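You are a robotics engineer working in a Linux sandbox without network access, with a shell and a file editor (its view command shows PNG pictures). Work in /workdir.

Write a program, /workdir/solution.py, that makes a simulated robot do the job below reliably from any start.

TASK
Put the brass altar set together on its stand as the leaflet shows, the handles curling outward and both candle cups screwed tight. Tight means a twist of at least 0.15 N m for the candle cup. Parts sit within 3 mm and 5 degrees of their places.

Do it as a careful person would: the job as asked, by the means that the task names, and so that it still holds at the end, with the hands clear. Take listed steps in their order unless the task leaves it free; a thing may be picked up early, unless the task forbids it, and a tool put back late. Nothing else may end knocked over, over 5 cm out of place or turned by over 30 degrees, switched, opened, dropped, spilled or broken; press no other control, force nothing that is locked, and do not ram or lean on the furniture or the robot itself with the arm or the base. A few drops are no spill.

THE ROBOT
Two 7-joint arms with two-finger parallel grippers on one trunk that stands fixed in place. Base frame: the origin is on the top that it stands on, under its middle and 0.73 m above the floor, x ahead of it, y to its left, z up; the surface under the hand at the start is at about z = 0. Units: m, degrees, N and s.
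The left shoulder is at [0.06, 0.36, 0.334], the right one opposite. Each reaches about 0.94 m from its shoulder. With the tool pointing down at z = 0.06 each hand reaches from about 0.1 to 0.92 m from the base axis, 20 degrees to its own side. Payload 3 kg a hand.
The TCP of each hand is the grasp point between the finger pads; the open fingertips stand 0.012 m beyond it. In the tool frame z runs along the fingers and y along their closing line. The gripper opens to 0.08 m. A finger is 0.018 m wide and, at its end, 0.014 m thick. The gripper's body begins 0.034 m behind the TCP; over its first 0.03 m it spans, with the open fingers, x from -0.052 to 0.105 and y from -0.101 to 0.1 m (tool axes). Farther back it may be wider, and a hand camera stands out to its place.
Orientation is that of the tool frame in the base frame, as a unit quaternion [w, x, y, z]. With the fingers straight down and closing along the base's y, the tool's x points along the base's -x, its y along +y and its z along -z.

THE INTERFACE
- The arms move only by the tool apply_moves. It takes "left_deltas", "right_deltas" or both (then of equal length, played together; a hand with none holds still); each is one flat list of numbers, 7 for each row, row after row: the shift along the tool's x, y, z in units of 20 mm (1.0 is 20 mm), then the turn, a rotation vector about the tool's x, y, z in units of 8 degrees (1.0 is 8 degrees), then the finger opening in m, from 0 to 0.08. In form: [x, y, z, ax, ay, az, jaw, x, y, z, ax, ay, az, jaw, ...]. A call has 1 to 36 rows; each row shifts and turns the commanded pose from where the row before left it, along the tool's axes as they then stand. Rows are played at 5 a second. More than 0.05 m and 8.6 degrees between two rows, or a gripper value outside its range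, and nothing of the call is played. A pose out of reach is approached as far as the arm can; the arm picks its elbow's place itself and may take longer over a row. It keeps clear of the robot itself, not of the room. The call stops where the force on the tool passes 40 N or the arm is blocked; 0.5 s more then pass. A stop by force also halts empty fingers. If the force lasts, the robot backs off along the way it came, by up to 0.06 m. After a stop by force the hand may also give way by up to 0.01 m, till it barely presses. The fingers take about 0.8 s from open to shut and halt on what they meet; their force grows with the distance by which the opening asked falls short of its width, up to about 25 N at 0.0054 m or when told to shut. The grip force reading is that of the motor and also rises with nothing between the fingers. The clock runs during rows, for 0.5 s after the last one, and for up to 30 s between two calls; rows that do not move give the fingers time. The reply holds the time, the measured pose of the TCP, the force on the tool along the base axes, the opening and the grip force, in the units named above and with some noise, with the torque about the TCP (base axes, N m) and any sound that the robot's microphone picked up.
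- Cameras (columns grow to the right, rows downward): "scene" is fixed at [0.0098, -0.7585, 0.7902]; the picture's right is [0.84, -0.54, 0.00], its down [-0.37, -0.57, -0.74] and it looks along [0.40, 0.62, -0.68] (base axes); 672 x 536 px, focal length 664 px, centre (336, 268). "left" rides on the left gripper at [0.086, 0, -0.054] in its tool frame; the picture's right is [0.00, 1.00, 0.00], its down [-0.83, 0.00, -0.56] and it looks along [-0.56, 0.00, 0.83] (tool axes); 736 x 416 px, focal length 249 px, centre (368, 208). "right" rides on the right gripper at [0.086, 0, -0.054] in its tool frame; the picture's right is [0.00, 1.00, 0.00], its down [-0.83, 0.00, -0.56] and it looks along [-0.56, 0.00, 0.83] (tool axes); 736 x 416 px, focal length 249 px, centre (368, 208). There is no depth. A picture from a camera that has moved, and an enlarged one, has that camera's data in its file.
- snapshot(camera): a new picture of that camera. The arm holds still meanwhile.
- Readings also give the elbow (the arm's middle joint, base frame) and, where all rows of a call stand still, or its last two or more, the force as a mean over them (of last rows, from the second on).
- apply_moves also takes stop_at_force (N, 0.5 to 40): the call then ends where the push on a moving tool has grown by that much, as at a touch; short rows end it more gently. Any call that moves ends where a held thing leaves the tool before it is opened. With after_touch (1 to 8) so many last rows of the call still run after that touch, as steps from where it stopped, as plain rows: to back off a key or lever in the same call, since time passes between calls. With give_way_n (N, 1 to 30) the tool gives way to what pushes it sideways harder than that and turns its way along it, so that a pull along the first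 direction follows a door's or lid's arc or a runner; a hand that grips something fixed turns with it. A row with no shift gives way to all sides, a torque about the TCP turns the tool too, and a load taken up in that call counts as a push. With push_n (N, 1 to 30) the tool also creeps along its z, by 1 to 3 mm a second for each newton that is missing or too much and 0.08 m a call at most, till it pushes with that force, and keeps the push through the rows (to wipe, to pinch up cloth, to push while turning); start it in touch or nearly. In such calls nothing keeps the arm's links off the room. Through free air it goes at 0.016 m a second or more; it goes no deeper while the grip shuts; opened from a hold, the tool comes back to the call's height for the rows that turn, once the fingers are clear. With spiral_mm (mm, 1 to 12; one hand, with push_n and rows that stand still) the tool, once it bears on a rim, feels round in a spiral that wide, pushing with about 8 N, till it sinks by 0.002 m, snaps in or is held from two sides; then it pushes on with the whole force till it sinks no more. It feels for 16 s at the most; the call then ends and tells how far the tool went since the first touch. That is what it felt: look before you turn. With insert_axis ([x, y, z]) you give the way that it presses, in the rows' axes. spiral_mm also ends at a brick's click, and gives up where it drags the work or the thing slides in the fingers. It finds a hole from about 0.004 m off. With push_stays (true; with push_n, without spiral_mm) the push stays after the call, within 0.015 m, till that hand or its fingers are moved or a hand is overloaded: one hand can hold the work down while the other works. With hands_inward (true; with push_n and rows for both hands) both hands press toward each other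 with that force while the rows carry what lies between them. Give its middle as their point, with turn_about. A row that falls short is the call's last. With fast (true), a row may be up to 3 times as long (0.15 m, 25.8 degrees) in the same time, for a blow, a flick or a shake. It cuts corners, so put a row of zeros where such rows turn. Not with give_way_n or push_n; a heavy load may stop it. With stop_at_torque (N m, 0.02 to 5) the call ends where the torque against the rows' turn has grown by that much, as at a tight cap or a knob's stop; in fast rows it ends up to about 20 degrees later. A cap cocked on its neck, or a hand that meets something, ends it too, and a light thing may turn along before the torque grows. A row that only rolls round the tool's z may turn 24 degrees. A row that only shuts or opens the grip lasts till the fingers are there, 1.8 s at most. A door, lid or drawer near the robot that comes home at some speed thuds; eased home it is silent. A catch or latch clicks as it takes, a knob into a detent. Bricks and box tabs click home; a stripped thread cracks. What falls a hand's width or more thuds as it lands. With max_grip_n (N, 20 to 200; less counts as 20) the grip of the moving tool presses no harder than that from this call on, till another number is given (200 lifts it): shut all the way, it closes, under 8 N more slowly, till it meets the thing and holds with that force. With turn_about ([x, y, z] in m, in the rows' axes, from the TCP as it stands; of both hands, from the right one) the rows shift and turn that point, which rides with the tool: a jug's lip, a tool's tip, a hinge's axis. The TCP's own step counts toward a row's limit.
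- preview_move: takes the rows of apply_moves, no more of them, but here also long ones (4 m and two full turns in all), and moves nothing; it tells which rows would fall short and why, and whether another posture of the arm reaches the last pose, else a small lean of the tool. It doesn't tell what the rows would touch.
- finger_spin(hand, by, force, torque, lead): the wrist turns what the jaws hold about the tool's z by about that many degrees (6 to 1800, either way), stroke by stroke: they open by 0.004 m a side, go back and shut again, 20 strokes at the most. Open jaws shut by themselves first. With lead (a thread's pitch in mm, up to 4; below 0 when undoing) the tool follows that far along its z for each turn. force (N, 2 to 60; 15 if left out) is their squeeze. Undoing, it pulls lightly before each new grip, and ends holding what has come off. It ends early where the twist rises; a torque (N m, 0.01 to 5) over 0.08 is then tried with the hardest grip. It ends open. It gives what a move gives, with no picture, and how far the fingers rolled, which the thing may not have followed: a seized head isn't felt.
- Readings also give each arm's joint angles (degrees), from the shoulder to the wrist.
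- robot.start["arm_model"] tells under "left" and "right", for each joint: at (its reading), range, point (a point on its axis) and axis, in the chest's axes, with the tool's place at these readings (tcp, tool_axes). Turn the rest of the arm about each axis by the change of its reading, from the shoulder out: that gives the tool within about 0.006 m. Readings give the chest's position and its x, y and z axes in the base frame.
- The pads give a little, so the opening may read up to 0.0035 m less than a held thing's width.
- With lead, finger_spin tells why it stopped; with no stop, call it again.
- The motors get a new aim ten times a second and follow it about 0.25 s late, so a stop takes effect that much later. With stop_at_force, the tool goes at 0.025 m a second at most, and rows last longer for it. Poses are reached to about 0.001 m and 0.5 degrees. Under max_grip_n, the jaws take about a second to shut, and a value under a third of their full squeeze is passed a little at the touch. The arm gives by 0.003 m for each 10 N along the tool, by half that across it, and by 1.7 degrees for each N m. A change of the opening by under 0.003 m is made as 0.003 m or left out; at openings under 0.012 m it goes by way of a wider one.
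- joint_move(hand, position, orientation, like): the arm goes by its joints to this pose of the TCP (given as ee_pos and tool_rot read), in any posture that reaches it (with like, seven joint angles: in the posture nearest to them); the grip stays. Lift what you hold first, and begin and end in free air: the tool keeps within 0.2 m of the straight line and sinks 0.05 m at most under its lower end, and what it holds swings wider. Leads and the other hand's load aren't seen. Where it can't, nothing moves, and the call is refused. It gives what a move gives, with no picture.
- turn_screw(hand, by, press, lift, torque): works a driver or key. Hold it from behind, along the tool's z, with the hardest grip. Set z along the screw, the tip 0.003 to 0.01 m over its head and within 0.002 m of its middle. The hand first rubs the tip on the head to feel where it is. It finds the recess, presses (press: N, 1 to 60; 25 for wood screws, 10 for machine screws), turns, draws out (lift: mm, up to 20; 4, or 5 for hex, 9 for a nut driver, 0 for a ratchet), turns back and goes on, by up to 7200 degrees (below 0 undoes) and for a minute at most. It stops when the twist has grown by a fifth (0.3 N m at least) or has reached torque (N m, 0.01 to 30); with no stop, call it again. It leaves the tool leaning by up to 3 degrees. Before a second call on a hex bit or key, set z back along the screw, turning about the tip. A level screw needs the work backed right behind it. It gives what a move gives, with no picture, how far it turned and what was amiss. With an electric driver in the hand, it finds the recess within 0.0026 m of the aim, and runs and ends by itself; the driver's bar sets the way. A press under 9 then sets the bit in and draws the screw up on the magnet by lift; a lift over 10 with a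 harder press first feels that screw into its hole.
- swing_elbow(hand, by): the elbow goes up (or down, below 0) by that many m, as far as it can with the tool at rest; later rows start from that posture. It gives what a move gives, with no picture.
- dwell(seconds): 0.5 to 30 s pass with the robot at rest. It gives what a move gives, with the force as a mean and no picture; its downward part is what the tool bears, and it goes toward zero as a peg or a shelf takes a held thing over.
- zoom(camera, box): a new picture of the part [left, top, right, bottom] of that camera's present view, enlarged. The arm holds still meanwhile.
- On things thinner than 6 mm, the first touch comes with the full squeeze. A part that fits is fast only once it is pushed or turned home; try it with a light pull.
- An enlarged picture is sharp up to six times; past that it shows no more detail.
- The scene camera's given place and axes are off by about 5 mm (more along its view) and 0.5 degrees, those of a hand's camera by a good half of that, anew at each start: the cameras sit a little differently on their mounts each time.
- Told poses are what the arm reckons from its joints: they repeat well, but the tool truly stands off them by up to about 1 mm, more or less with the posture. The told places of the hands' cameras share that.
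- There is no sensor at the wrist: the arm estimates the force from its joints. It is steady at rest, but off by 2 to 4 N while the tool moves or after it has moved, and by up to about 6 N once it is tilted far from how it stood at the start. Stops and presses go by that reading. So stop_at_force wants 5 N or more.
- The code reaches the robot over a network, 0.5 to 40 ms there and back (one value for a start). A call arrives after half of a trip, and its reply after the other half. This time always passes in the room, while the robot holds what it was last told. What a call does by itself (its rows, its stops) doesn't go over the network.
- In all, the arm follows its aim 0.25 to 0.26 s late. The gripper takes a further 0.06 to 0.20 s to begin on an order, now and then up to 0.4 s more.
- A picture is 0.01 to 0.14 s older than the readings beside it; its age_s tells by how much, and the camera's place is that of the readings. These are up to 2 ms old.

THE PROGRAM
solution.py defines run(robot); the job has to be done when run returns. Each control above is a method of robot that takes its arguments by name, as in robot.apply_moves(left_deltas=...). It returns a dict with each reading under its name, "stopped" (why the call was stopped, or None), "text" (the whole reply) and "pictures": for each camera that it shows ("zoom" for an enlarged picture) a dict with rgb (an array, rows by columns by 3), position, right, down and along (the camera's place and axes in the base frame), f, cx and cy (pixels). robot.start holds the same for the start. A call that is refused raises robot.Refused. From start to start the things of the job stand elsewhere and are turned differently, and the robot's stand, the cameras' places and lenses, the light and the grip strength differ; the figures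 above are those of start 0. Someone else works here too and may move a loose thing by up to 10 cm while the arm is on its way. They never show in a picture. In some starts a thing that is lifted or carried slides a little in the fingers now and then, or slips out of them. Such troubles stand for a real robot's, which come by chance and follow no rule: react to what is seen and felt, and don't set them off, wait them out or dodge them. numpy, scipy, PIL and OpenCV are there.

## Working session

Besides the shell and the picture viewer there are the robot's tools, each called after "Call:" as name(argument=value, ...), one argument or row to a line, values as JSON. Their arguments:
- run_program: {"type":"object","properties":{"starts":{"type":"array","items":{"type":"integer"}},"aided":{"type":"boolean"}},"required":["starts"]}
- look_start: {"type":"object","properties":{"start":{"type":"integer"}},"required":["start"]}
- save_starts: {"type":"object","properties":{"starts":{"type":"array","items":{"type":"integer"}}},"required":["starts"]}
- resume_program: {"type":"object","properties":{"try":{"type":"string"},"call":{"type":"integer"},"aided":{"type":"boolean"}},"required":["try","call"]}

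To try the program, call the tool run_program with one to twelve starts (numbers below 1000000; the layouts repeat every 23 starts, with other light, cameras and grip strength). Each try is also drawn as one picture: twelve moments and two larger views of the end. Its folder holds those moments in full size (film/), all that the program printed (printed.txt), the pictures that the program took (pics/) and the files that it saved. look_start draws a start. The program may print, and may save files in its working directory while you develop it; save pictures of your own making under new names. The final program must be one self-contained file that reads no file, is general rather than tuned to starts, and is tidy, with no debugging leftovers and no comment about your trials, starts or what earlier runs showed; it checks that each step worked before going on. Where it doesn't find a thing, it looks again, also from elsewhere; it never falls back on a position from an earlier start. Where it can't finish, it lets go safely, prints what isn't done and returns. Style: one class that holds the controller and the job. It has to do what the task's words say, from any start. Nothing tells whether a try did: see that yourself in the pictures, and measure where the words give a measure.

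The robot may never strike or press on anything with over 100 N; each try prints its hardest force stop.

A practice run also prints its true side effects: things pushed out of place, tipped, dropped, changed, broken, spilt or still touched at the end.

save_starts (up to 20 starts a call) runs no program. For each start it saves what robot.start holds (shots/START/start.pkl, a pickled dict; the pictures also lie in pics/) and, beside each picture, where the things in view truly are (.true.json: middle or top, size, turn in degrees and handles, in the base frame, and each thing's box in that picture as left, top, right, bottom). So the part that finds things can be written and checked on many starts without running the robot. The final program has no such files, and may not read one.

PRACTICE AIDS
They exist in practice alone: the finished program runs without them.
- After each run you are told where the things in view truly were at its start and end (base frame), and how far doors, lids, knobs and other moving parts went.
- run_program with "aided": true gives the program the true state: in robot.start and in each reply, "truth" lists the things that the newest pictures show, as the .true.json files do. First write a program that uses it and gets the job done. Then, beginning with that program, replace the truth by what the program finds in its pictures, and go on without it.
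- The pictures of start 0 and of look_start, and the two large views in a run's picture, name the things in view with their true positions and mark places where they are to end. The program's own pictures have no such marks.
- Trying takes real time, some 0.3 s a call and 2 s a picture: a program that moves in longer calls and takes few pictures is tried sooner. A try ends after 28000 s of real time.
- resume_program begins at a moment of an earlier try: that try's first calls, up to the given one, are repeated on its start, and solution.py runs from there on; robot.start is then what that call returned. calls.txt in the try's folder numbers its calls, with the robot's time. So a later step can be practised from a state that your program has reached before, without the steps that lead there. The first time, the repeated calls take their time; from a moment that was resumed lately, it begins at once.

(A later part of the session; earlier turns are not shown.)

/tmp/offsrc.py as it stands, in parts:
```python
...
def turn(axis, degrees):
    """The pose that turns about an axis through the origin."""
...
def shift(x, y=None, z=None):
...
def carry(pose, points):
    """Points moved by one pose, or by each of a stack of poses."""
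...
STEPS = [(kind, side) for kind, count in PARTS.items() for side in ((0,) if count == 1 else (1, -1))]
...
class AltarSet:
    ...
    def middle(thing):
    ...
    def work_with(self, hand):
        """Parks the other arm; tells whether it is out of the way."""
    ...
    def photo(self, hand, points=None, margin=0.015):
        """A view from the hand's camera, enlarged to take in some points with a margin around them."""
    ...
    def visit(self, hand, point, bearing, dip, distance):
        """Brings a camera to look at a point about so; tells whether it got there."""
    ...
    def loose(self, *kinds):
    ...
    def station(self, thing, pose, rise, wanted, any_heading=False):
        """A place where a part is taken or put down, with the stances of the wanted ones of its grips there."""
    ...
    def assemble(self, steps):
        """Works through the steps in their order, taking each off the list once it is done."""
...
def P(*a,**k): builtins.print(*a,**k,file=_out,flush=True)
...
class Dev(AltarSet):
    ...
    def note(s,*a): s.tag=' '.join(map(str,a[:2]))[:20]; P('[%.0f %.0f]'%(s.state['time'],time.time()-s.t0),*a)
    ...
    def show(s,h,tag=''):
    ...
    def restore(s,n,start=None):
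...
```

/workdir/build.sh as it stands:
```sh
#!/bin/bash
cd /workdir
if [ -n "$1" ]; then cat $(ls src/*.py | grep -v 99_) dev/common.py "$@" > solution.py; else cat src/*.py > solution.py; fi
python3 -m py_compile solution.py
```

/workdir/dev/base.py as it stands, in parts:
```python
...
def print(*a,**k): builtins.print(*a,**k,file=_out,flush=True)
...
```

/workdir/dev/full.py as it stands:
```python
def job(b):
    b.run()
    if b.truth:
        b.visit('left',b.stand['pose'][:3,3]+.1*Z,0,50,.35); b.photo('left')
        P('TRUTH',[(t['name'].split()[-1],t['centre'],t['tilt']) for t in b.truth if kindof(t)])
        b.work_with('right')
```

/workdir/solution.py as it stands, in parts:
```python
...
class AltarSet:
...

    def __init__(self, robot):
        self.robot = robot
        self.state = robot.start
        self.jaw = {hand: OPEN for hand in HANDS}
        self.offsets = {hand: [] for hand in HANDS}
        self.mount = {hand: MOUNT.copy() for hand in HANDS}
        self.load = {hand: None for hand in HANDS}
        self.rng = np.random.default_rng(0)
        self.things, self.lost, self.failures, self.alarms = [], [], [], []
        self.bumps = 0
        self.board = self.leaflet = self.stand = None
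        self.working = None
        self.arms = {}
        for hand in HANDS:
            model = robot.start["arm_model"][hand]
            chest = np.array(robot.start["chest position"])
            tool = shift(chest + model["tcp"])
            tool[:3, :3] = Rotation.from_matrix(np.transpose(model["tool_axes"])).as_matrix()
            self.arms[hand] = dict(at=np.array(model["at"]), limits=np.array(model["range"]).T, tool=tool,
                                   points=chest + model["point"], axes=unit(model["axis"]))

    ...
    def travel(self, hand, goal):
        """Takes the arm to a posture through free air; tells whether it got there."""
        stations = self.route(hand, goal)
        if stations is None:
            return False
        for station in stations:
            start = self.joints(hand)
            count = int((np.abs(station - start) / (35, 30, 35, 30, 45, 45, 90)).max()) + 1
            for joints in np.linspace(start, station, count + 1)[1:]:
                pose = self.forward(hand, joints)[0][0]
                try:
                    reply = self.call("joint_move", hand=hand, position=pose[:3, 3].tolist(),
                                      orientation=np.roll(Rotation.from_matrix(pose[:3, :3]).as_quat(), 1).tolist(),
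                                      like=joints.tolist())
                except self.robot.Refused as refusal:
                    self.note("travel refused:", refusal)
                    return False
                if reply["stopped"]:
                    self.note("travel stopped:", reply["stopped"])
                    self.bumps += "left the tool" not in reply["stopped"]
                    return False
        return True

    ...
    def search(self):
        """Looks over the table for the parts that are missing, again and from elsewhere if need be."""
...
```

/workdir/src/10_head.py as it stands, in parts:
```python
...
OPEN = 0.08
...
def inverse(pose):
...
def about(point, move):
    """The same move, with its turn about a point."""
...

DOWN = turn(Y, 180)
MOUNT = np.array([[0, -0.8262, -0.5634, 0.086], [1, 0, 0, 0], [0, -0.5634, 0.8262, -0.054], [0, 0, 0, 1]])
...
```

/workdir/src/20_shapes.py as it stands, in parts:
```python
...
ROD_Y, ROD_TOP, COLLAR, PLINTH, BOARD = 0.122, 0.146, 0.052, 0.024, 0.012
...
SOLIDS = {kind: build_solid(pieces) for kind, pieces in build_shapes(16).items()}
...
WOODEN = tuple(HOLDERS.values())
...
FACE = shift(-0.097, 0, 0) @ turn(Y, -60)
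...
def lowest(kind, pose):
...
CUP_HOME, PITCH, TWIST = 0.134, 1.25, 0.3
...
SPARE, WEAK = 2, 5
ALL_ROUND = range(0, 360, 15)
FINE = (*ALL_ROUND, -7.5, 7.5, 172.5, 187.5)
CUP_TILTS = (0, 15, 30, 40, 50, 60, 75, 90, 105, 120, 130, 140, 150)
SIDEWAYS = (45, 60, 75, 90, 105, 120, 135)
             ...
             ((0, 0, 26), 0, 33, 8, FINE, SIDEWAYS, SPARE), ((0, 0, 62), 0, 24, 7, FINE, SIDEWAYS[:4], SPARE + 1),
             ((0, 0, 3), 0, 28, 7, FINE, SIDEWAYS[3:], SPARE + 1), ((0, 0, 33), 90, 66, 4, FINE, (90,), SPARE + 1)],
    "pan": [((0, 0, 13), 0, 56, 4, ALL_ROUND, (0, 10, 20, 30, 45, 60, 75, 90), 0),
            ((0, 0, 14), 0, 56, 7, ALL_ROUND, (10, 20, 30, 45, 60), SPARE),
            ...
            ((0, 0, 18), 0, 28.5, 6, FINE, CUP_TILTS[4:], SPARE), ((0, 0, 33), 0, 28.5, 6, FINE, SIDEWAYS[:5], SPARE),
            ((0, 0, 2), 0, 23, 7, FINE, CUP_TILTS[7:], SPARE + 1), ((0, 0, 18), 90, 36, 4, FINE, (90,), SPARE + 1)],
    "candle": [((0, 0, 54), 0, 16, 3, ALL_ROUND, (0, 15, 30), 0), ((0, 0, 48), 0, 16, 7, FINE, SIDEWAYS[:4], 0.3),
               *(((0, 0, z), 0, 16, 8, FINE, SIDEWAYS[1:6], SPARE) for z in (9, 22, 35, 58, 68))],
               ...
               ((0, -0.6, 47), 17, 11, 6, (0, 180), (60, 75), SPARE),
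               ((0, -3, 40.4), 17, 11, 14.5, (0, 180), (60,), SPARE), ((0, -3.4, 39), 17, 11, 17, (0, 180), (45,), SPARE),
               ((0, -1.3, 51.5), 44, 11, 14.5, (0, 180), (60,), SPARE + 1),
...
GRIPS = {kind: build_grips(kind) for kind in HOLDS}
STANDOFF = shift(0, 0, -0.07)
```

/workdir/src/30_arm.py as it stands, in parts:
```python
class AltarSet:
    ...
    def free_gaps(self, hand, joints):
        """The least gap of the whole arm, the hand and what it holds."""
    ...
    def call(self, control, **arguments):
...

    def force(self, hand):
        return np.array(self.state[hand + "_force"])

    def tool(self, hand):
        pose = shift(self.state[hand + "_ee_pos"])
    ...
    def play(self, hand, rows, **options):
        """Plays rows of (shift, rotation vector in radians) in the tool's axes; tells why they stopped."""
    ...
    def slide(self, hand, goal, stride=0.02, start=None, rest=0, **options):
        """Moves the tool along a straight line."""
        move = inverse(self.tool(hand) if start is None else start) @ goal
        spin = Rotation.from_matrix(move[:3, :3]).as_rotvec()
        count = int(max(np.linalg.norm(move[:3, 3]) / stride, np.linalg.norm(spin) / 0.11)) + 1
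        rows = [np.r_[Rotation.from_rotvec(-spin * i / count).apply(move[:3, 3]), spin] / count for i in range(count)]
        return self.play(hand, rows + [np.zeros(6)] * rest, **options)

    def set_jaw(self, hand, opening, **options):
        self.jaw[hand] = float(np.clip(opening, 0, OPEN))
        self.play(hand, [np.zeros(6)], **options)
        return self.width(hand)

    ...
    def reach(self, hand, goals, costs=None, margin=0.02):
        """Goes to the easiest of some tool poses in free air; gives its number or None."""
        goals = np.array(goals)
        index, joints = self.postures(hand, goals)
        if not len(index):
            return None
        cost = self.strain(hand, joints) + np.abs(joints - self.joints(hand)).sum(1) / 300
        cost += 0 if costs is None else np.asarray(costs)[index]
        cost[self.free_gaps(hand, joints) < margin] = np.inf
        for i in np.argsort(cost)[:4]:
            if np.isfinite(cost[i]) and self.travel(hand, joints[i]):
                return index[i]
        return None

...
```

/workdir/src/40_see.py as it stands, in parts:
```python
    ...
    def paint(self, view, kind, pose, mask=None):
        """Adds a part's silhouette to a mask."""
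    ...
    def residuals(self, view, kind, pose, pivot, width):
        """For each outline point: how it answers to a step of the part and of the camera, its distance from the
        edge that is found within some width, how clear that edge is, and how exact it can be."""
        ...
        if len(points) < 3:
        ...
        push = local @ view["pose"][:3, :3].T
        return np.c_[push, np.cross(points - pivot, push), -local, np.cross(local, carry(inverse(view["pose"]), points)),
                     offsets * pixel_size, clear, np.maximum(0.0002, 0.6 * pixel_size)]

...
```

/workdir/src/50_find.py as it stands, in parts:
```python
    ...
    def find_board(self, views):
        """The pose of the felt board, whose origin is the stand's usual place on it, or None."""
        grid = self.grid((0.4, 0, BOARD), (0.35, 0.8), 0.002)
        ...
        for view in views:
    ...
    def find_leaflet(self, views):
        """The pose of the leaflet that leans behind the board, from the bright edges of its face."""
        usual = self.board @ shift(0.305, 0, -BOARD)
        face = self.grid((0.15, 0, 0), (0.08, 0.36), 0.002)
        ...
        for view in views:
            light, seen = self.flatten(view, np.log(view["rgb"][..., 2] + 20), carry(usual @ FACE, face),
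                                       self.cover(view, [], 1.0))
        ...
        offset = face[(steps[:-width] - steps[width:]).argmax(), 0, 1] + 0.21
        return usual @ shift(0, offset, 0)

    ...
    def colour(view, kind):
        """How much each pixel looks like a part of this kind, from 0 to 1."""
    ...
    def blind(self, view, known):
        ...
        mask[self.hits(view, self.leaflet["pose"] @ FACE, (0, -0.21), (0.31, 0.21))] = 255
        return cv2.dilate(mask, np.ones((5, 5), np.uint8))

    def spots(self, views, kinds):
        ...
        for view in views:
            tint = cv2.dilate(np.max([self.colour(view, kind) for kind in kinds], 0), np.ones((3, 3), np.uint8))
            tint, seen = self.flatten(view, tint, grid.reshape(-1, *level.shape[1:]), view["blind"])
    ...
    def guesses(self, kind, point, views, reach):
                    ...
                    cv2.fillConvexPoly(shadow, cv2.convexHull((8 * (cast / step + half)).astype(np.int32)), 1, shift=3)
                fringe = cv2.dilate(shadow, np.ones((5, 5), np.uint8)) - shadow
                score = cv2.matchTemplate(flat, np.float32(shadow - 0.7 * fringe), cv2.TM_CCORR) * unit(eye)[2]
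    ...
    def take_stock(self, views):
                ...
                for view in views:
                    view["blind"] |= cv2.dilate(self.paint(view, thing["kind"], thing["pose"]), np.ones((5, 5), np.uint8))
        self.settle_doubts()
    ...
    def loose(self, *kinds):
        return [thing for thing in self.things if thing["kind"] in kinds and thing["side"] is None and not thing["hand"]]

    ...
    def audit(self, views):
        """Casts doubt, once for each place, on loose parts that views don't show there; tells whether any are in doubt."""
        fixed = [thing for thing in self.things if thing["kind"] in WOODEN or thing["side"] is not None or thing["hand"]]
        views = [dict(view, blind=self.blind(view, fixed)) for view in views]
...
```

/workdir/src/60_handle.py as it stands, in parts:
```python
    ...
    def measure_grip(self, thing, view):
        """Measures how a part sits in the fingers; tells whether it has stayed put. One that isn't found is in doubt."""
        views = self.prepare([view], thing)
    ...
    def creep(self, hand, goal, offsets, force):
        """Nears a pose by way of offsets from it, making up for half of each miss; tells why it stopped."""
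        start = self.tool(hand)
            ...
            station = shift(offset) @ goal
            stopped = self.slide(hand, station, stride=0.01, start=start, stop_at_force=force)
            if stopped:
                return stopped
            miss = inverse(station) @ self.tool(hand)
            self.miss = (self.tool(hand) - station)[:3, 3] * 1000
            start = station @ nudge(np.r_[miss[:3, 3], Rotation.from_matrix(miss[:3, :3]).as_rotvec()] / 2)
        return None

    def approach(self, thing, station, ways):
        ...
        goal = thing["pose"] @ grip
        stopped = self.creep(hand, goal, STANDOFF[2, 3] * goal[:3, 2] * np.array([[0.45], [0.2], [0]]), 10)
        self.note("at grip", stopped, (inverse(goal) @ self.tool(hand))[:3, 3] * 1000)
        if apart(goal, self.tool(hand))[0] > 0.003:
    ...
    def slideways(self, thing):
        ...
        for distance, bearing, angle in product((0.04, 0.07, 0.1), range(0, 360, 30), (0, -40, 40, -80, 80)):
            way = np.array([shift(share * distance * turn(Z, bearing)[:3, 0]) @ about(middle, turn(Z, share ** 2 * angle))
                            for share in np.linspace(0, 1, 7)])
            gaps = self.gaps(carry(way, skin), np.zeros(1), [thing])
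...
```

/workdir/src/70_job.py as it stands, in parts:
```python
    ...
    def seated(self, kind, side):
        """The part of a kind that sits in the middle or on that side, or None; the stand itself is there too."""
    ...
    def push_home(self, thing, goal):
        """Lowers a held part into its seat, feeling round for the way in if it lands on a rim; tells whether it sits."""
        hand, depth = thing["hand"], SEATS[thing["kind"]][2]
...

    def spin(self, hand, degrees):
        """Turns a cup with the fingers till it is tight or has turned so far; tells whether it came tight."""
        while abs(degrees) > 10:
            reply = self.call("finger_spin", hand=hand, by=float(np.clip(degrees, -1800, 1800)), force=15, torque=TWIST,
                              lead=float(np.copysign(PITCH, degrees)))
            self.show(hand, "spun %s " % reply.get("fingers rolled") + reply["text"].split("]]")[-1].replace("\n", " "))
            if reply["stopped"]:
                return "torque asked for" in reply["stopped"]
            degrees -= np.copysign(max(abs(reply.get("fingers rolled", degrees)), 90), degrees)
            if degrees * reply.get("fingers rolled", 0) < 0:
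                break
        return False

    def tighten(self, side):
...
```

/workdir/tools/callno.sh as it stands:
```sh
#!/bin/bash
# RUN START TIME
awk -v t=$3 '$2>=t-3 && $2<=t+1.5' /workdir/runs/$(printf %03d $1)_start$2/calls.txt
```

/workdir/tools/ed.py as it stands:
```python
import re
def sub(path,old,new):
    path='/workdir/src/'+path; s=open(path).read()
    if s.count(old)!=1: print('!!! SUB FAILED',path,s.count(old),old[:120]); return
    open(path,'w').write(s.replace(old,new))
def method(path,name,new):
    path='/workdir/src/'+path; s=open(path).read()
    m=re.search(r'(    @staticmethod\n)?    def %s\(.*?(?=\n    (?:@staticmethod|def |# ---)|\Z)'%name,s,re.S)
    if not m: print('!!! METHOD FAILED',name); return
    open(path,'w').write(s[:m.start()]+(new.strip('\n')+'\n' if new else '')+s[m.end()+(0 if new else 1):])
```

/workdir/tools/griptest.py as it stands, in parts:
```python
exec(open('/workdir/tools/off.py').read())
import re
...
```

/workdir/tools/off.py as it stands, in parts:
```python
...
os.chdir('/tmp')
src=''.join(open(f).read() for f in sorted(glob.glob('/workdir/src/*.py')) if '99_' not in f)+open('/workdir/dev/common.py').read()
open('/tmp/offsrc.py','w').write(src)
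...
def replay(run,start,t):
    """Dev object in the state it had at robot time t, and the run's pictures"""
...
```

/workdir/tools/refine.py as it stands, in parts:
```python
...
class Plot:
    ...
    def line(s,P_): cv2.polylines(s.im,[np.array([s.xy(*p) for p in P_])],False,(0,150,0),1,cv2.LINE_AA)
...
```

```bash
cd /workdir && cat > /tmp/t2.py <<'E'
exec(open('/workdir/tools/off.py').read())
b,L=replay(34,53,521); b.note=lambda *a:0
th=[t for t in b.loose('stem')][0]
P0=th['pose'].copy(); m0=b.middle(th)
for kind in ('stem','cup'):
    th['kind']=kind; G=GRIPS[kind]; print(kind,len(G['ranks']))
    for ang in (0,15,30,60,90,120,150,165,180):
        out=[]
        for gap in (0.001,0.005,0.01,0.015,0.02,0.03,0.045):
            R=turn(Z,ang)@turn(Y,90)@shift(-SOLIDS[kind]['middle'])
            ext=carry(R,SOLIDS[kind]['skin'])[:,1].max()
            th['pose']=shift(0.623,b.leaflet['pose'][1,3]-0.21-gap-ext,-lowest(kind,R))@R
            st=b.station(th,th['pose'],0.06,G['ranks']<=WEAK)
            out.append(int(np.isfinite(np.minimum(st['left'][0],st['right'][0])).sum()))
        print(ang,out)
E
python3 /tmp/t2.py 2>&1 | cut -c1-200
cat > /tmp/e1.py <<'E'
exec(open('/workdir/tools/ed.py').read())
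sub('20_shapes.py','''             ((0, 0, 3), 0, 28, 7, FINE, SIDEWAYS[3:], SPARE + 1), ((0, 0, 33), 90, 66, 4, FINE, (90,), SPARE + 1)],''','''             ((0, 0, 3), 0, 28, 7, FINE, SIDEWAYS[3:], SPARE + 1),
             *(((0, 0, 33), 90, 66, depth, FINER, (90,), SPARE + depth / 8) for depth in (4, 9, 14))],''')
sub('20_shapes.py','''            ((0, 0, 2), 0, 23, 7, FINE, CUP_TILTS[7:], SPARE + 1), ((0, 0, 18), 90, 36, 4, FINE, (90,), SPARE + 1)],''','''            ((0, 0, 2), 0, 23, 7, FINE, CUP_TILTS[7:], SPARE + 1),
            *(((0, 0, 18), 90, 36, depth, FINER, (90,), SPARE + depth / 8) for depth in (4, 9, 14))],''')
sub('20_shapes.py','''FINE = (*ALL_ROUND, -7.5, 7.5, 172.5, 187.5)
''','''FINE, FINER = (*ALL_ROUND, -7.5, 7.5, 172.5, 187.5), np.arange(0, 360, 7.5)
''')
E
python3 /tmp/e1.py; python3 /tmp/t2.py 2>&1 | cut -c1-200
```

```text
stem 1408
0 [0, 0, 0, 0, 2, 2, 6]
15 [0, 0, 0, 0, 2, 2, 6]
30 [0, 0, 1, 2, 3, 5, 11]
60 [15, 21, 27, 30, 35, 44, 56]
90 [14, 17, 26, 32, 32, 39, 44]
120 [4, 6, 10, 13, 15, 24, 32]
150 [0, 0, 0, 0, 2, 2, 5]
165 [0, 0, 0, 0, 0, 2, 2]
180 [0, 0, 0, 0, 0, 0, 2]
cup 2576
0 [0, 0, 0, 0, 2, 2, 4]
15 [0, 0, 0, 0, 2, 2, 6]
30 [0, 0, 0, 0, 0, 0, 2]
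60 [2, 2, 4, 6, 10, 17, 36]
90 [3, 3, 3, 5, 9, 15, 33]
120 [0, 0, 0, 1, 1, 8, 15]
150 [0, 0, 0, 0, 0, 0, 0]
165 [0, 0, 0, 0, 0, 0, 0]
180 [0, 0, 0, 0, 0, 0, 0]
stem 1640
0 [2, 2, 2, 6, 8, 14, 26]
15 [0, 0, 2, 6, 8, 14, 26]
30 [0, 0, 1, 2, 3, 5, 25]
60 [15, 21, 27, 30, 35, 44, 56]
90 [14, 17, 26, 32, 32, 39, 44]
120 [4, 6, 10, 13, 15, 24, 32]
150 [0, 0, 2, 4, 8, 12, 21]
165 [0, 0, 2, 2, 2, 8, 14]
180 [0, 0, 2, 2, 2, 6, 12]
cup 2808
0 [0, 0, 0, 2, 6, 12, 22]
15 [0, 0, 0, 4, 6, 12, 24]
30 [0, 0, 0, 0, 0, 0, 12]
60 [2, 2, 4, 6, 10, 17, 36]
90 [3, 3, 3, 5, 9, 15, 33]
120 [0, 0, 0, 1, 1, 8, 15]
150 [0, 0, 0, 0, 2, 4, 12]
165 [0, 0, 0, 0, 0, 4, 10]
180 [0, 0, 0, 0, 0, 4, 8]
```

```bash
cd /workdir && tools/callno.sh 34 53 497; cat > dev/e42.py <<'E'
def job(b):
    b.restore(34,53)
    steps=list(STEPS[5:8])
    b.assemble(steps)
    P('left',steps)
    b.visit('left',b.stand['pose'][:3,3]+.1*Z,0,50,.35); b.photo('left')
    b.work_with('right')
E
./build.sh dev/e42.py; f(){ sed -E 's/ +/ /g; s/q \[[^]]*\]//' | cut -c1-150; }; echo 47; grep -B7 -A6 "not there" runs/034_start47/out.txt | f; echo 58;  grep -B3 -A9 "LOST" runs/034_start58/out.txt | f; echo 52; grep -B4 -A3 "wrong width" runs/034_start52/out.txt | f; echo 49,46; grep -h -B3 "spiral" runs/034_start49/out.txt runs/034_start46/out.txt | f
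```

```text
347 494.4 s apply_moves
348 495.3 s apply_moves
349 497.0 s apply_moves
350 497.0 s zoom
47
[637 993] plan pan 2 1 1.8 1.8
[647 999] approach pan left 45 open 0.074 cost 1.0
[648 1000] measure pan 0.00 243 [0. 0. 0.] 0.0
[660 1010] inspect pan [0.291 0.387 0.021] 3 cup 0.00 0.00 [0.257 0.353 0.048] lean 180.0 cup180 -996/0.00/1.00 pan0 -3672/0.00/1.00
[660 1011] measure pan 0.00 45 [0.002 0. 0. ] 0.0
[691 1033] measure pan 0.00 437 [-0. 0. -0.] 0.0
[691 1034] askew? 0.06 411 [ 1.278 -0.662 16.238] lean 4.5 fill 0.00
[691 1034] not there pan
[720 1057] spot [0.371 0.426 0.023] pan 0.74 0.93 5 pan3 5310/0.74/0.99 pan178 4630/0.73/0.99 pan17 4658/0.59/0.99
[734 1069] inspect pan [0.371 0.426 0.02 ] 3 pan 0.91 0.95 [0.371 0.426 0.013] lean 0.8 pan1 3284/0.91/0.99 pan1 3284/0.91/0.99 pan1 3284/0.90/0.99
[734 1072] plan pan 2 1 1.4 1.4
[743 1076] approach pan left 30 open 0.074 cost 0.7
[744 1077] measure pan 1.00 245 [ 0.07 0.08 -0.241] 0.2
[749 1081] at grip None [-0.396 0.113 0.029]
58
[240 522] in hand censer 0.87 429 foot [0.868 0.196 0.502] [-0.065 -0.046 -0.011] w 0.0513
[240 522] carry 0.7
[242 525] travel stopped: stopped (left hand): the held thing left the tool; the commanded pose is now the measured one
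[242 525] LOST censer
[242 526] measure censer 0.00 694 [-0.003 0.002 -0.001] 0.0
[249 531] travel refused: it found no way there; nothing moved
[263 546] measure censer 0.00 1117 [ 0. -0.002 0. ] 0.0
[263 546] askew? 0.01 1137 [-1.576 -0.226 3.6 ] lean 4.5 fill 0.00
[263 546] not there censer
[289 578] spot [0.606 0.476 0.029] censer 0.26 0.86 2 censer100 4934/0.26/1.00 censer104 5165/0.22/1.00 censer110 4740/0.26/1.00
[289 579] spot [0.554 0.464 0.013] censer 0.29 0.46 2 censer117 -40/0.29/0.08 censer105 -51/0.31/0.08 censer116 -146/0.27/0.11
[303 597] inspect censer [0.596 0.464 0.043] 3 censer 0.83 0.94 [0.538 0.455 0.033] lean 80.8 censer81 7933/0.83/1.00 censer81 7932/0.83/1.00 censer81
[319 613] inspect censer [0.585 0.462 0.043] 3 handle 0.00 0.00 [0.603 0.428 0.019] lean 90.7 handle91 -2/0.00/0.00 pan36 -3/0.00/0.00 handle91 -4/0.0
52
[729 1163] plan cup 2 1 2.8 2.8
[738 1169] approach cup right -90 open 0.0465 cost 1.1
[739 1170] measure cup 0.85 149 [ 0.041 -0.112 0.342] 0.1
[744 1175] at grip None [ 0.131 -0.31 -0.308]
[750 1187] wrong width right [ 0.515 -0.259 0.03 ] F [10.5, 1.5, -4.4] w 0.0332  
[768 1203] inspect cup [ 0.512 -0.266 0.026] 3 cup 0.89 0.93 [ 0.511 -0.285 0.025] lean 89.6 cup90 1174/0.89/1.00 cup90 1175/0.90/1.00 cup90 1174/0.89
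[768 1207] plan cup 2 1 2.9 2.9
[776 1214] approach cup right -90 open 0.0465 cost 1.2
49,46
[187 474] measure stand 0.83 313 [-0.103 -0.128 0.184] 0.0
[191 479] pressed [ 0.3 -0. 6.9] miss [ 0.1 -0.7 -0. ] left [0.289 0.146 0.132] F [2.6, 0.2, -2.9] w 0.0514  stopped in row 4 (left hand): the force o
[192 481] pressed [ 0.3 -0.1 6.9] miss [ 0.1 -0.7 -0. ] left [0.289 0.146 0.132] F [2.6, 0.4, -3.2] w 0.0514  stopped in row 3 (left hand): the force 
[198 496] spiral [-1.007 -0.817 -1.241] stopped in row 3 (left hand): it sank and bears again, or is held from two sides; the commanded pose is now th
--
[624 1011] measure pan 1.00 66 [-0.389 -0.546 -0.009] 0.0
[628 1017] pressed [0.3 0.1 5. ] miss [-0.2 0.2 0.7] left [0.295 0.267 0.189] F [2.0, 1.2, 1.4] w 0.027  stopped in row 5 (left hand): the force on th
[629 1019] pressed [0.4 0.1 5. ] miss [-0.2 0.2 0.7] left [0.295 0.267 0.189] F [2.5, 1.7, 2.2] w 0.027  stopped in row 2 (left hand): the force on th
[637 1038] spiral [-2.488 -0.089 -4.375] stopped in row 3 (left hand): it sank and bears again, or is held from two sides; the commanded pose is now t
--
[334 643] measure censer 0.81 193 [ 0.066 -0.025 -0.037] 0.0
[338 650] pressed [ 0.3 -0.3 13.6] miss [ 0.1 0.2 -0.4] left [0.336 0.039 0.157] F [-1.1, 0.1, 1.9] w 0.006  stopped in row 3 (left hand): the force o
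[339 653] pressed [ 0.5 -0.4 13.5] miss [ 0.1 0.2 -0.4] left [0.336 0.039 0.157] F [0.6, 0.0, 0.4] w 0.006  stopped in row 3 (left hand): the force on
[343 664] spiral [ 0.114 -0.763 0.355] stopped in row 3 (left hand): it sank and bears again, or is held from two sides; the commanded pose is now the
```

Call:
resume_program(
  try="034_start53",
  call=350,
  aided=true,
)

```text
start 53: the program ran to its end; ended at 918 s after 309 calls; force stops 0; side effects: none; picture: runs/035_start53/film.png
truly, at the start (base frame, m): brass censer middle [0.44, 0.338, 0.064], turned 93.0 degrees; censer handle middle [0.45, 0.176, 0.049], turned 90.0 degrees; censer handle middle [0.45, 0.013, 0.049], turned -90.0 degrees; censer lid middle [0.279, -0.126, 0.04], turned -147.0 degrees; candlestick stem middle [0.233, 0.382, 0.045], turned -73.0 degrees; drip pan middle [0.326, 0.481, 0.021], turned -13.0 degrees; red candle middle [0.45, 0.255, 0.05], turned -90.0 degrees; candlestick stem middle [0.623, -0.152, 0.015], turned 86.0 degrees; drip pan middle [0.505, -0.294, 0.022], turned 22.0 degrees; red candle middle [0.45, -0.065, 0.05], turned -90.0 degrees; candle cup middle [0.432, 0.478, 0.026], turned 7.0 degrees; candle cup middle [0.432, -0.199, 0.026], turned -11.0 degrees; altar set leaflet middle [0.643, 0.09, 0.133], turned -91.0 degrees; felt board middle [0.375, 0.095, 0.014], turned -90.0 degrees; rosewood stand middle [0.335, 0.095, 0.085], turned -90.0 degrees
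truly, at the end (base frame, m): brass censer middle [0.336, 0.095, 0.081], turned -90.0 degrees; censer handle middle [0.335, 0.147, 0.13], turned 91.0 degrees; censer handle middle [0.336, 0.042, 0.13], turned -89.0 degrees; censer lid middle [0.335, 0.094, 0.152], turned -132.0 degrees; candlestick stem middle [0.334, 0.216, 0.097], turned -22.0 degrees; drip pan middle [0.335, 0.217, 0.139], turned -106.0 degrees; red candle middle [0.45, 0.255, 0.05], turned -90.0 degrees; candlestick stem middle [0.336, -0.027, 0.097], turned -128.0 degrees; drip pan middle [0.334, -0.027, 0.139], turned -2.0 degrees; red candle middle [0.45, -0.065, 0.05], turned -90.0 degrees; candle cup middle [0.434, 0.475, 0.026], turned -53.0 degrees; candle cup middle [0.433, -0.203, 0.026], turned -81.0 degrees
truly, parts that move: herb spinner crank turns from 0 (shut) to 360 (open) degrees: -0 at the start, -0 to -0 on the way, -0 at the end
```

```bash
cd /workdir && f(){ sed -E 's/ +/ /g; s/q \[[^]]*\]//' | cut -c1-170; }; awk '/LOST/{p=1} /======= handle 1/{p=0} p' runs/034_start58/out.txt | tail -n +9 | f | head -40; python3 tools/lg.py 34 58 290 320 4 0.45
```

```text
[303 597] inspect censer [0.596 0.464 0.043] 3 censer 0.83 0.94 [0.538 0.455 0.033] lean 80.8 censer81 7933/0.83/1.00 censer81 7932/0.83/1.00 censer81 7932/0.83/1.00
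[319 613] inspect censer [0.585 0.462 0.043] 3 handle 0.00 0.00 [0.603 0.428 0.019] lean 90.7 handle91 -2/0.00/0.00 pan36 -3/0.00/0.00 handle91 -4/0.00/0.00
[332 628] inspect censer [0.588 0.462 0.041] 3 censer 0.84 0.94 [0.537 0.455 0.033] lean 80.9 censer81 8110/0.84/1.00 censer81 8110/0.84/1.00 censer81 8110/0.84/1.00
[332 631] plan censer 2 1 inf inf
[332 633] plan censer 2 4 inf 4.0
[343 638] approach censer left -60 open 0.06899999999999999 cost 0.0
[344 640] measure censer 0.90 548 [0.261 0.028 0.05 ] 0.3
[349 644] at grip None [-0.014 0.185 -1.156]
[352 649] lifted left [0.626 0.468 0.11 ] F [-2.0, -1.3, -7.6] w 0.0513  
[352 649] in hand censer 0.83 475 foot [ 1.429 -0.954 0.823] [ 0.052 0.04 -0.449] w 0.0513
[352 649] carry 0.3
[358 659] in hand censer 0.79 428 foot [ 0.232 -0.015 0.072] [ 0.144 0.057 -0.003] w 0.0513
[361 665] set down [ 0.593 -1.037 1.017] left [0.473 0.425 0.106] F [-3.8, 0.8, -4.3] w 0.0513  stopped in row 2 (left hand): the force on the tool changed by as much as 
[375 681] inspect censer [0.471 0.422 0.064] 3 censer 0.92 0.94 [0.471 0.422 0.012] lean 0.0 censer0 11373/0.92/0.97 censer0 11373/0.92/0.97 censer0 11209/0.86/0.97
[375 684] plan censer 2 1 0.9 0.9
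[385 689] approach censer left 20 open 0.06899999999999999 cost 0.3
[386 691] measure censer 0.99 367 [ 0.097 0.412 -0.096] 0.1
[391 695] at grip None [-0.465 0.086 0.388]
[394 699] lifted left [0.469 0.424 0.166] F [-0.7, -1.3, -5.7] w 0.0531  
[394 700] in hand censer 0.90 281 foot [-1.119 -0.308 -0.403] [ 0.049 -0.068 -0.027] w 0.0531
[394 700] carry 0.7
[401 710] in hand censer 0.89 199 foot [-0.204 0.014 0.066] [ 0.031 -0.012 -0.089] w 0.0531
[401 710] measure stand 1.00 110 [ 0.104 0.059 -0.001] 0.0
[405 717] pressed [-0. 0.1 -0.4] miss [-0.4 0. -0.2] left [0.335 0.144 0.123] F [-0.5, -2.2, -2.7] w 0.0531  stopped in row 7 (left hand): the force on the tool changed b
[408 720] measure censer 0.97 349 [-0.461 0.356 -0.535] 0.3
[408 720] seat censer 0 [-0.357 0.59 -0.536] lean 0.3
```

```bash
cd /workdir && f(){ sed -E 's/ +/ /g; s/q \[[^]]*\]//' | cut -c1-150; }; head -24 runs/035_start53/out.txt | f; ls runs/034_start58; grep -n -i "force\|stop" runs/034_start58/calls.txt | head -5; python3 -m pyflakes --version; python3 -m pycodestyle --version
```

```text
[497 1] restored 497.0
[497 1] ======= stem -1
[524 23] inspect stem [ 0.624 -0.152 0.015] 3 stem 0.66 0.90 [ 0.59 -0.15 0.014] lean 90.1 stem90 1514/0.66/0.87 stem90 1517/0.66/0.87 stem90 1514/0.6
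[547 42] inspect stem [ 0.622 -0.152 0.014] 3 stem 0.70 0.92 [ 0.59 -0.15 0.015] lean 90.3 stem90 1386/0.70/0.77 stem90 1385/0.70/0.77 stem90 1385/0.7
[547 44] plan stem 5 1 inf inf
[547 46] plan stem 5 4 inf inf
[547 56] plan stem 5 28 inf 10.2
[576 75] approach stem right 6090 open 0.08 cost 1.2
[577 76] measure stem 1.00 253 [ 0.865 -0.2 0.504] 0.4
[583 81] at grip None [ 0.182 -0.214 0.103]
[586 88] lifted right [ 0.624 -0.157 0.083] F [2.2, -1.0, -0.4] w 0.0659  
[586 89] in hand stem 0.80 203 foot [-0.506 -0.288 -0.052] [ 0.011 -0.005 0.015] w 0.0659
[586 89] carry 0.8
[592 103] in hand stem 0.99 200 foot [-0.181 -0.21 0.22 ] [ 0.02 -0.001 0.001] w 0.0659
[596 112] set down [ 0.442 0.402 -0.862] right [ 0.294 -0.183 0.036] F [0.7, -1.1, 1.0] w 0.0659  stopped in row 2 (right hand): the force on the tool
[606 124] inspect stem [ 0.291 -0.186 0.028] 3 stem 0.90 0.92 [ 0.262 -0.168 0.027] lean 89.8 stem90 1990/0.90/1.00 stem90 1992/0.89/1.00 stem87 1503/
[606 126] plan stem 2 1 2.1 2.1
[620 135] approach stem left 1060 open 0.051000000000000004 cost 0.4
[621 136] measure stem 0.61 224 [ 0.617 0.455 -0.236] 0.2
[628 141] at grip None [0.373 0.476 0.629]
[631 146] lifted left [ 0.283 -0.188 0.091] F [2.2, -0.1, -1.2] w 0.0305  
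[631 146] in hand stem 1.00 149 foot [ 1.42 -0.228 4.347] [0.067 3.959 0.061] w 0.0305
[631 146] carry 0.3
[638 155] in hand stem 0.86 145 foot [ 0.13 -0.008 -0.112] [-0.004 0.004 -0.005] w 0.0305
calls.txt
film
film.png
log.pkl
out.txt
pics
printed.txt
snaps.pkl
solution.py
python3.13: No module named pyflakes
python3.13: No module named pycodestyle
```

```bash
cd /workdir && cat > tools/final.py <<'E'
import re,glob,ast,sys
text=''.join(open(f).read() for f in sorted(glob.glob('/workdir/src/*.py')))
lines=[l for l in text.split('\n') if not re.match(r'\s*self\.(note\(|show\(|tried\b|miss\b)',l)]
text='\n'.join(lines).replace('''                except self.robot.Refused as refusal:
                    return False''','''                except self.robot.Refused:
                    return False''')
tree=ast.parse(text)
assert not re.search(r'\.(note|show|tried|miss)\b',text)
open('/workdir/solution.py' if len(sys.argv)<2 else sys.argv[1],'w').write(text)
for i,l in enumerate(text.split('\n'),1):
    if len(l)>120: print('long',i,len(l),l.strip()[:60])
words=re.findall(r'\w+',text)
for n in ast.walk(tree):
    if isinstance(n,ast.FunctionDef):
        if len(re.findall(r'(?<!def )\b%s\b[(,)]'%n.name,text))<1 and n.name!='__init__': print('unused def',n.name)
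        loads={m.id for m in ast.walk(n) if isinstance(m,ast.Name) and isinstance(m.ctx,ast.Load)}
        stores={m.id for m in ast.walk(n) if isinstance(m,ast.Name) and isinstance(m.ctx,ast.Store)}|{a.arg for a in n.args.args}
        u=stores-loads-{'_','self'}
        if u: print('unused in',n.name,u)
for n in tree.body:
    if isinstance(n,ast.Assign):
        for m in ast.walk(n.targets[0]):
            if isinstance(m,ast.Name) and words.count(m.id)<2: print('unused const',m.id)
print(len(lines),'lines')
E
python3 tools/final.py /tmp/final.py; grep -n "rest=\|margin=\|set_jaw(.*=\|hands=\|relax=\|pivot=" /tmp/final.py | cut -c1-150; grep -h "spun" runs/03[24]_start*/out.txt | sed -E 's/.*spun //; s/ (left|right) \[.*//' | sed -E 's/[0-9.]+/N/g' | sort | uniq -c; grep -h "spun" runs/03[24]_start*/out.txt | awk '{print $4}' | sort -n | tr '\n' ' '
```

```text
long 276 122 ((0, -3, 40.4), 17, 11, 14.5, (0, 180), (60,), SPARE), ((0, 
long 730 121 return np.c_[push, np.cross(points - pivot, push), -local, n
long 1098 122 view["blind"] |= cv2.dilate(self.paint(view, thing["kind"], 
long 1111 121 return [thing for thing in self.things if thing["kind"] in k
long 1128 123 """Casts doubt, once for each place, on loose parts that vie
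long 1129 121 fixed = [thing for thing in self.things if thing["kind"] in 
long 1312 121 """Measures how a part sits in the fingers; tells whether it
long 1412 122 way = np.array([shift(share * distance * turn(Z, bearing)[:3
long 1568 121 """Lowers a held part into its seat, feeling round for the w
unused in approach {'stopped'}
1779 lines
364:    def solve(self, hand, goals, joints, relax=0.0, rounds=30, swing=0.0):
417:            joints, reached = self.solve(hand, goals[index], joints, relax=0.5, rounds=16, swing=swing)
518:    def slide(self, hand, goal, stride=0.02, start=None, rest=0, **options):
549:            above, reached = self.solve(hand, shift(0, 0, rise) @ self.forward(hand, pair)[0], pair, relax=0.2)
581:    def reach(self, hand, goals, costs=None, margin=0.02):
733:    def fit(self, kind, pose, views, doubt, pivot=None, reach=0.005, calibrate=False):
767:    def photo(self, hand, points=None, margin=0.015):
978:    def close_views(self, point, size, dips=(88, 52, 52), hands=None, turned=0):
1163:    def stances(self, thing, tools, widths, rise, hands=HANDS):
     19 N  fingers rolled: N strokes: N
     32 N  fingers rolled: N strokes: N stopped: the twist at the wrist rose to the torque asked for
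      1 N  head pan, tilt: [-N, N] fingers rolled: N strokes: N
      2 N  head pan, tilt: [-N, N] fingers rolled: N strokes: N stopped: the twist at the wrist rose to the torque asked for
      5 N  stops so far: N, the hardest at N N fingers rolled: N strokes: N
      6 N  stops so far: N, the hardest at N N fingers rolled: N strokes: N stopped: the twist at the wrist rose to the torque asked for
2.0 17.0 22.0 45.0 45.0 63.0 85.0 87.0 94.0 107.0 110.0 111.0 118.0 121.0 124.0 143.0 149.0 149.0 155.0 157.0 172.0 184.0 184.0 214.0 385.0 892.0 920.0 920.0 920.0 930.0 930.0 940.0 960.0 960.0 970.0 970.0 970.0 980.0 980.0 990.0 990.0 1000.0 1010.0 1020.0 1040.0 1040.0 1050.0 1052.0 1061.0 1066.0 1066.0 1070.0 1070.0 1071.0 1072.0 1076.0 1080.0 1085.0 1086.0 1086.0 1092.0 1100.0 1100.0 1110.0 1135.0 
```

```bash
cd /workdir && cat > /tmp/e1.py <<'E'
exec(open('/workdir/tools/ed.py').read())
sub('30_arm.py','''    def force(self, hand):
        return np.array(self.state[hand + "_force"])

''','')
sub('30_arm.py','start=None, rest=0, **options):\n        """Moves the tool along a straight line."""','start=None, **options):\n        """Moves the tool along a straight line; tells why it stopped."""')
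sub('30_arm.py','return self.play(hand, rows + [np.zeros(6)] * rest, **options)','return self.play(hand, rows, **options)')
sub('30_arm.py','''    def set_jaw(self, hand, opening, **options):
        self.jaw[hand] = float(np.clip(opening, 0, OPEN))
        self.play(hand, [np.zeros(6)], **options)''','''    def set_jaw(self, hand, opening):
        """Opens or shuts the fingers; gives the width that they come to."""
        self.jaw[hand] = float(np.clip(opening, 0, OPEN))
        self.play(hand, [np.zeros(6)])''')
sub('30_arm.py','def reach(self, hand, goals, costs=None, margin=0.02):','def reach(self, hand, goals, costs=None):')
sub('30_arm.py','self.free_gaps(hand, joints) < margin]','self.free_gaps(hand, joints) < 0.02]')
sub('60_handle.py','''        stopped = self.creep(hand, goal, STANDOFF[2, 3] * goal[:3, 2] * np.array([[0.45], [0.2], [0]]), 10)
        self.note("at grip", stopped, ''','''        self.creep(hand, goal, STANDOFF[2, 3] * goal[:3, 2] * np.array([[0.45], [0.2], [0]]), 10)
        self.note("at grip", self.state["stopped"], ''')
sub('60_handle.py','''making up for half of each miss; tells why it stopped."""''','''making up for half of each miss; ends at a touch."""''')
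sub('60_handle.py','''            stopped = self.slide(hand, station, stride=0.01, start=start, stop_at_force=force)
            if stopped:
                return stopped
''','''            if self.slide(hand, station, stride=0.01, start=start, stop_at_force=force):
                return
''')
sub('60_handle.py','''Rotation.from_matrix(miss[:3, :3]).as_rotvec()] / 2)
        return None
''','''Rotation.from_matrix(miss[:3, :3]).as_rotvec()] / 2)
''')
sub('20_shapes.py','''               ((0, -3, 40.4), 17, 11, 14.5, (0, 180), (60,), SPARE), ((0, -3.4, 39), 17, 11, 17, (0, 180), (45,), SPARE),''','''               ((0, -3, 40.4), 17, 11, 14.5, (0, 180), (60,), SPARE),
               ((0, -3.4, 39), 17, 11, 17, (0, 180), (45,), SPARE),''')
sub('40_see.py','''        return np.c_[push, np.cross(points - pivot, push), -local, np.cross(local, carry(inverse(view["pose"]), points)),
                     offsets''','''        swing = np.cross(local, carry(inverse(view["pose"]), points))
        return np.c_[push, np.cross(points - pivot, push), -local, swing,
                     offsets''')
sub('50_find.py','''                    view["blind"] |= cv2.dilate(self.paint(view, thing["kind"], thing["pose"]), np.ones((5, 5), np.uint8))''','''                    view["blind"] |= widen(self.paint(view, thing["kind"], thing["pose"]))''')
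sub('50_find.py','return cv2.dilate(mask, np.ones((5, 5), np.uint8))','return widen(mask)')
sub('50_find.py','fringe = cv2.dilate(shadow, np.ones((5, 5), np.uint8)) - shadow','fringe = widen(shadow) - shadow')
sub('50_find.py','tint = cv2.dilate(np.max([self.colour(view, kind) for kind in kinds], 0), np.ones((3, 3), np.uint8))','tint = widen(np.max([self.colour(view, kind) for kind in kinds], 0), 1)')
sub('10_head.py','''DOWN = turn(Y, 180)''','''def widen(mask, pixels=2):
    return cv2.dilate(mask, np.ones((2 * pixels + 1,) * 2, np.uint8))


DOWN = turn(Y, 180)''')
sub('50_find.py','''        return [thing for thing in self.things if thing["kind"] in kinds and thing["side"] is None and not thing["hand"]]''','''        """The parts of these kinds that are neither held nor seated."""
        return [thing for thing in self.things
                if thing["kind"] in kinds and thing["side"] is None and not thing["hand"]]''')
sub('50_find.py','''"""Casts doubt, once for each place, on loose parts that views don't show there; tells whether any are in doubt."""
        fixed = [thing for thing in self.things if thing["kind"] in WOODEN or thing["side"] is not None or thing["hand"]]''','''"""Doubts loose parts that views don't show in their places, once a place; tells whether any is in doubt."""
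        fixed = [thing for thing in self.things
                 if thing["kind"] in WOODEN or thing["side"] is not None or thing["hand"]]''')
sub('60_handle.py','''"""Measures how a part sits in the fingers; tells whether it has stayed put. One that isn't found is in doubt."""''','''"""Measures how a part sits in the fingers, or doubts it where it isn't seen; tells whether it stayed put."""''')
sub('60_handle.py','''            way = np.array([shift(share * distance * turn(Z, bearing)[:3, 0]) @ about(middle, turn(Z, share ** 2 * angle))
''','''            step = distance * turn(Z, bearing)[:3, 0]
            way = np.array([shift(share * step) @ about(middle, turn(Z, share ** 2 * angle))
''')
sub('70_job.py','''"""Lowers a held part into its seat, feeling round for the way in if it lands on a rim; tells whether it sits."""''','''"""Lowers a held part into its seat, feeling for the way in if it lands on a rim; tells whether it sits."""''')
method('70_job.py','spin','''    def spin(self, hand, degrees):
        """Turns a cup with the fingers till it is tight or has turned so far; tells whether it came tight."""
        way, to_go = float(np.sign(degrees)), abs(degrees)
        while to_go > 10:
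            reply = self.call("finger_spin", hand=hand, by=way * min(to_go, 1800), force=15, torque=TWIST,
                              lead=way * PITCH)
            self.show(hand, "spun %s " % reply.get("fingers rolled") + reply["text"].split("]]")[-1].replace("\\n", " "))
            if reply["stopped"]:
                return "torque asked for" in reply["stopped"]
            to_go -= max(abs(reply["fingers rolled"]), 90)
        return False
''')
sub('50_find.py','''        usual = self.board @ shift(0.305, 0, -BOARD)''','''        behind = self.board @ shift(0.305, 0, -BOARD)''')
sub('50_find.py','carry(usual @ FACE, face)','carry(behind @ FACE, face)')
sub('50_find.py','return usual @ shift(0, offset, 0)','return behind @ shift(0, offset, 0)')
sub('50_find.py',"whose origin is the stand's usual place on it, or None.","with its origin 34.5 mm short of the felt's middle, or None.")
E
python3 /tmp/e1.py && python3 tools/final.py /tmp/final.py; grep -h -B1 -A3 "spun 385" runs/03[24]_start*/out.txt | cut -c1-110; grep -rn "head pan" runs/034_start*/out.txt | head -3 | cut -c1-200
```

```text
1784 lines
[982 1461] spun 1020.0  stops so far: 1, the hardest at 40 N fingers rolled: 1020.0 strokes: 7 left [ 0.331 -0
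[1031 1549] spun 385.0  stops so far: 1, the hardest at 40 N fingers rolled: 385.0 strokes: 5 stopped: the twi
[1042 1558] measure cup 0.73 167 [ 0.658 -0.804 -2.705] 0.3
[1042 1558] ======= candle 1
[1052 1566] inspect candle [0.45  0.203 0.05 ] 3 candle 0.98 0.73 [0.451 0.205 0.01 ] lean 0.2 candle0 453/0.9
```

```bash
cd /workdir && ./build.sh dev/full.py
```

```text
(no output)
```

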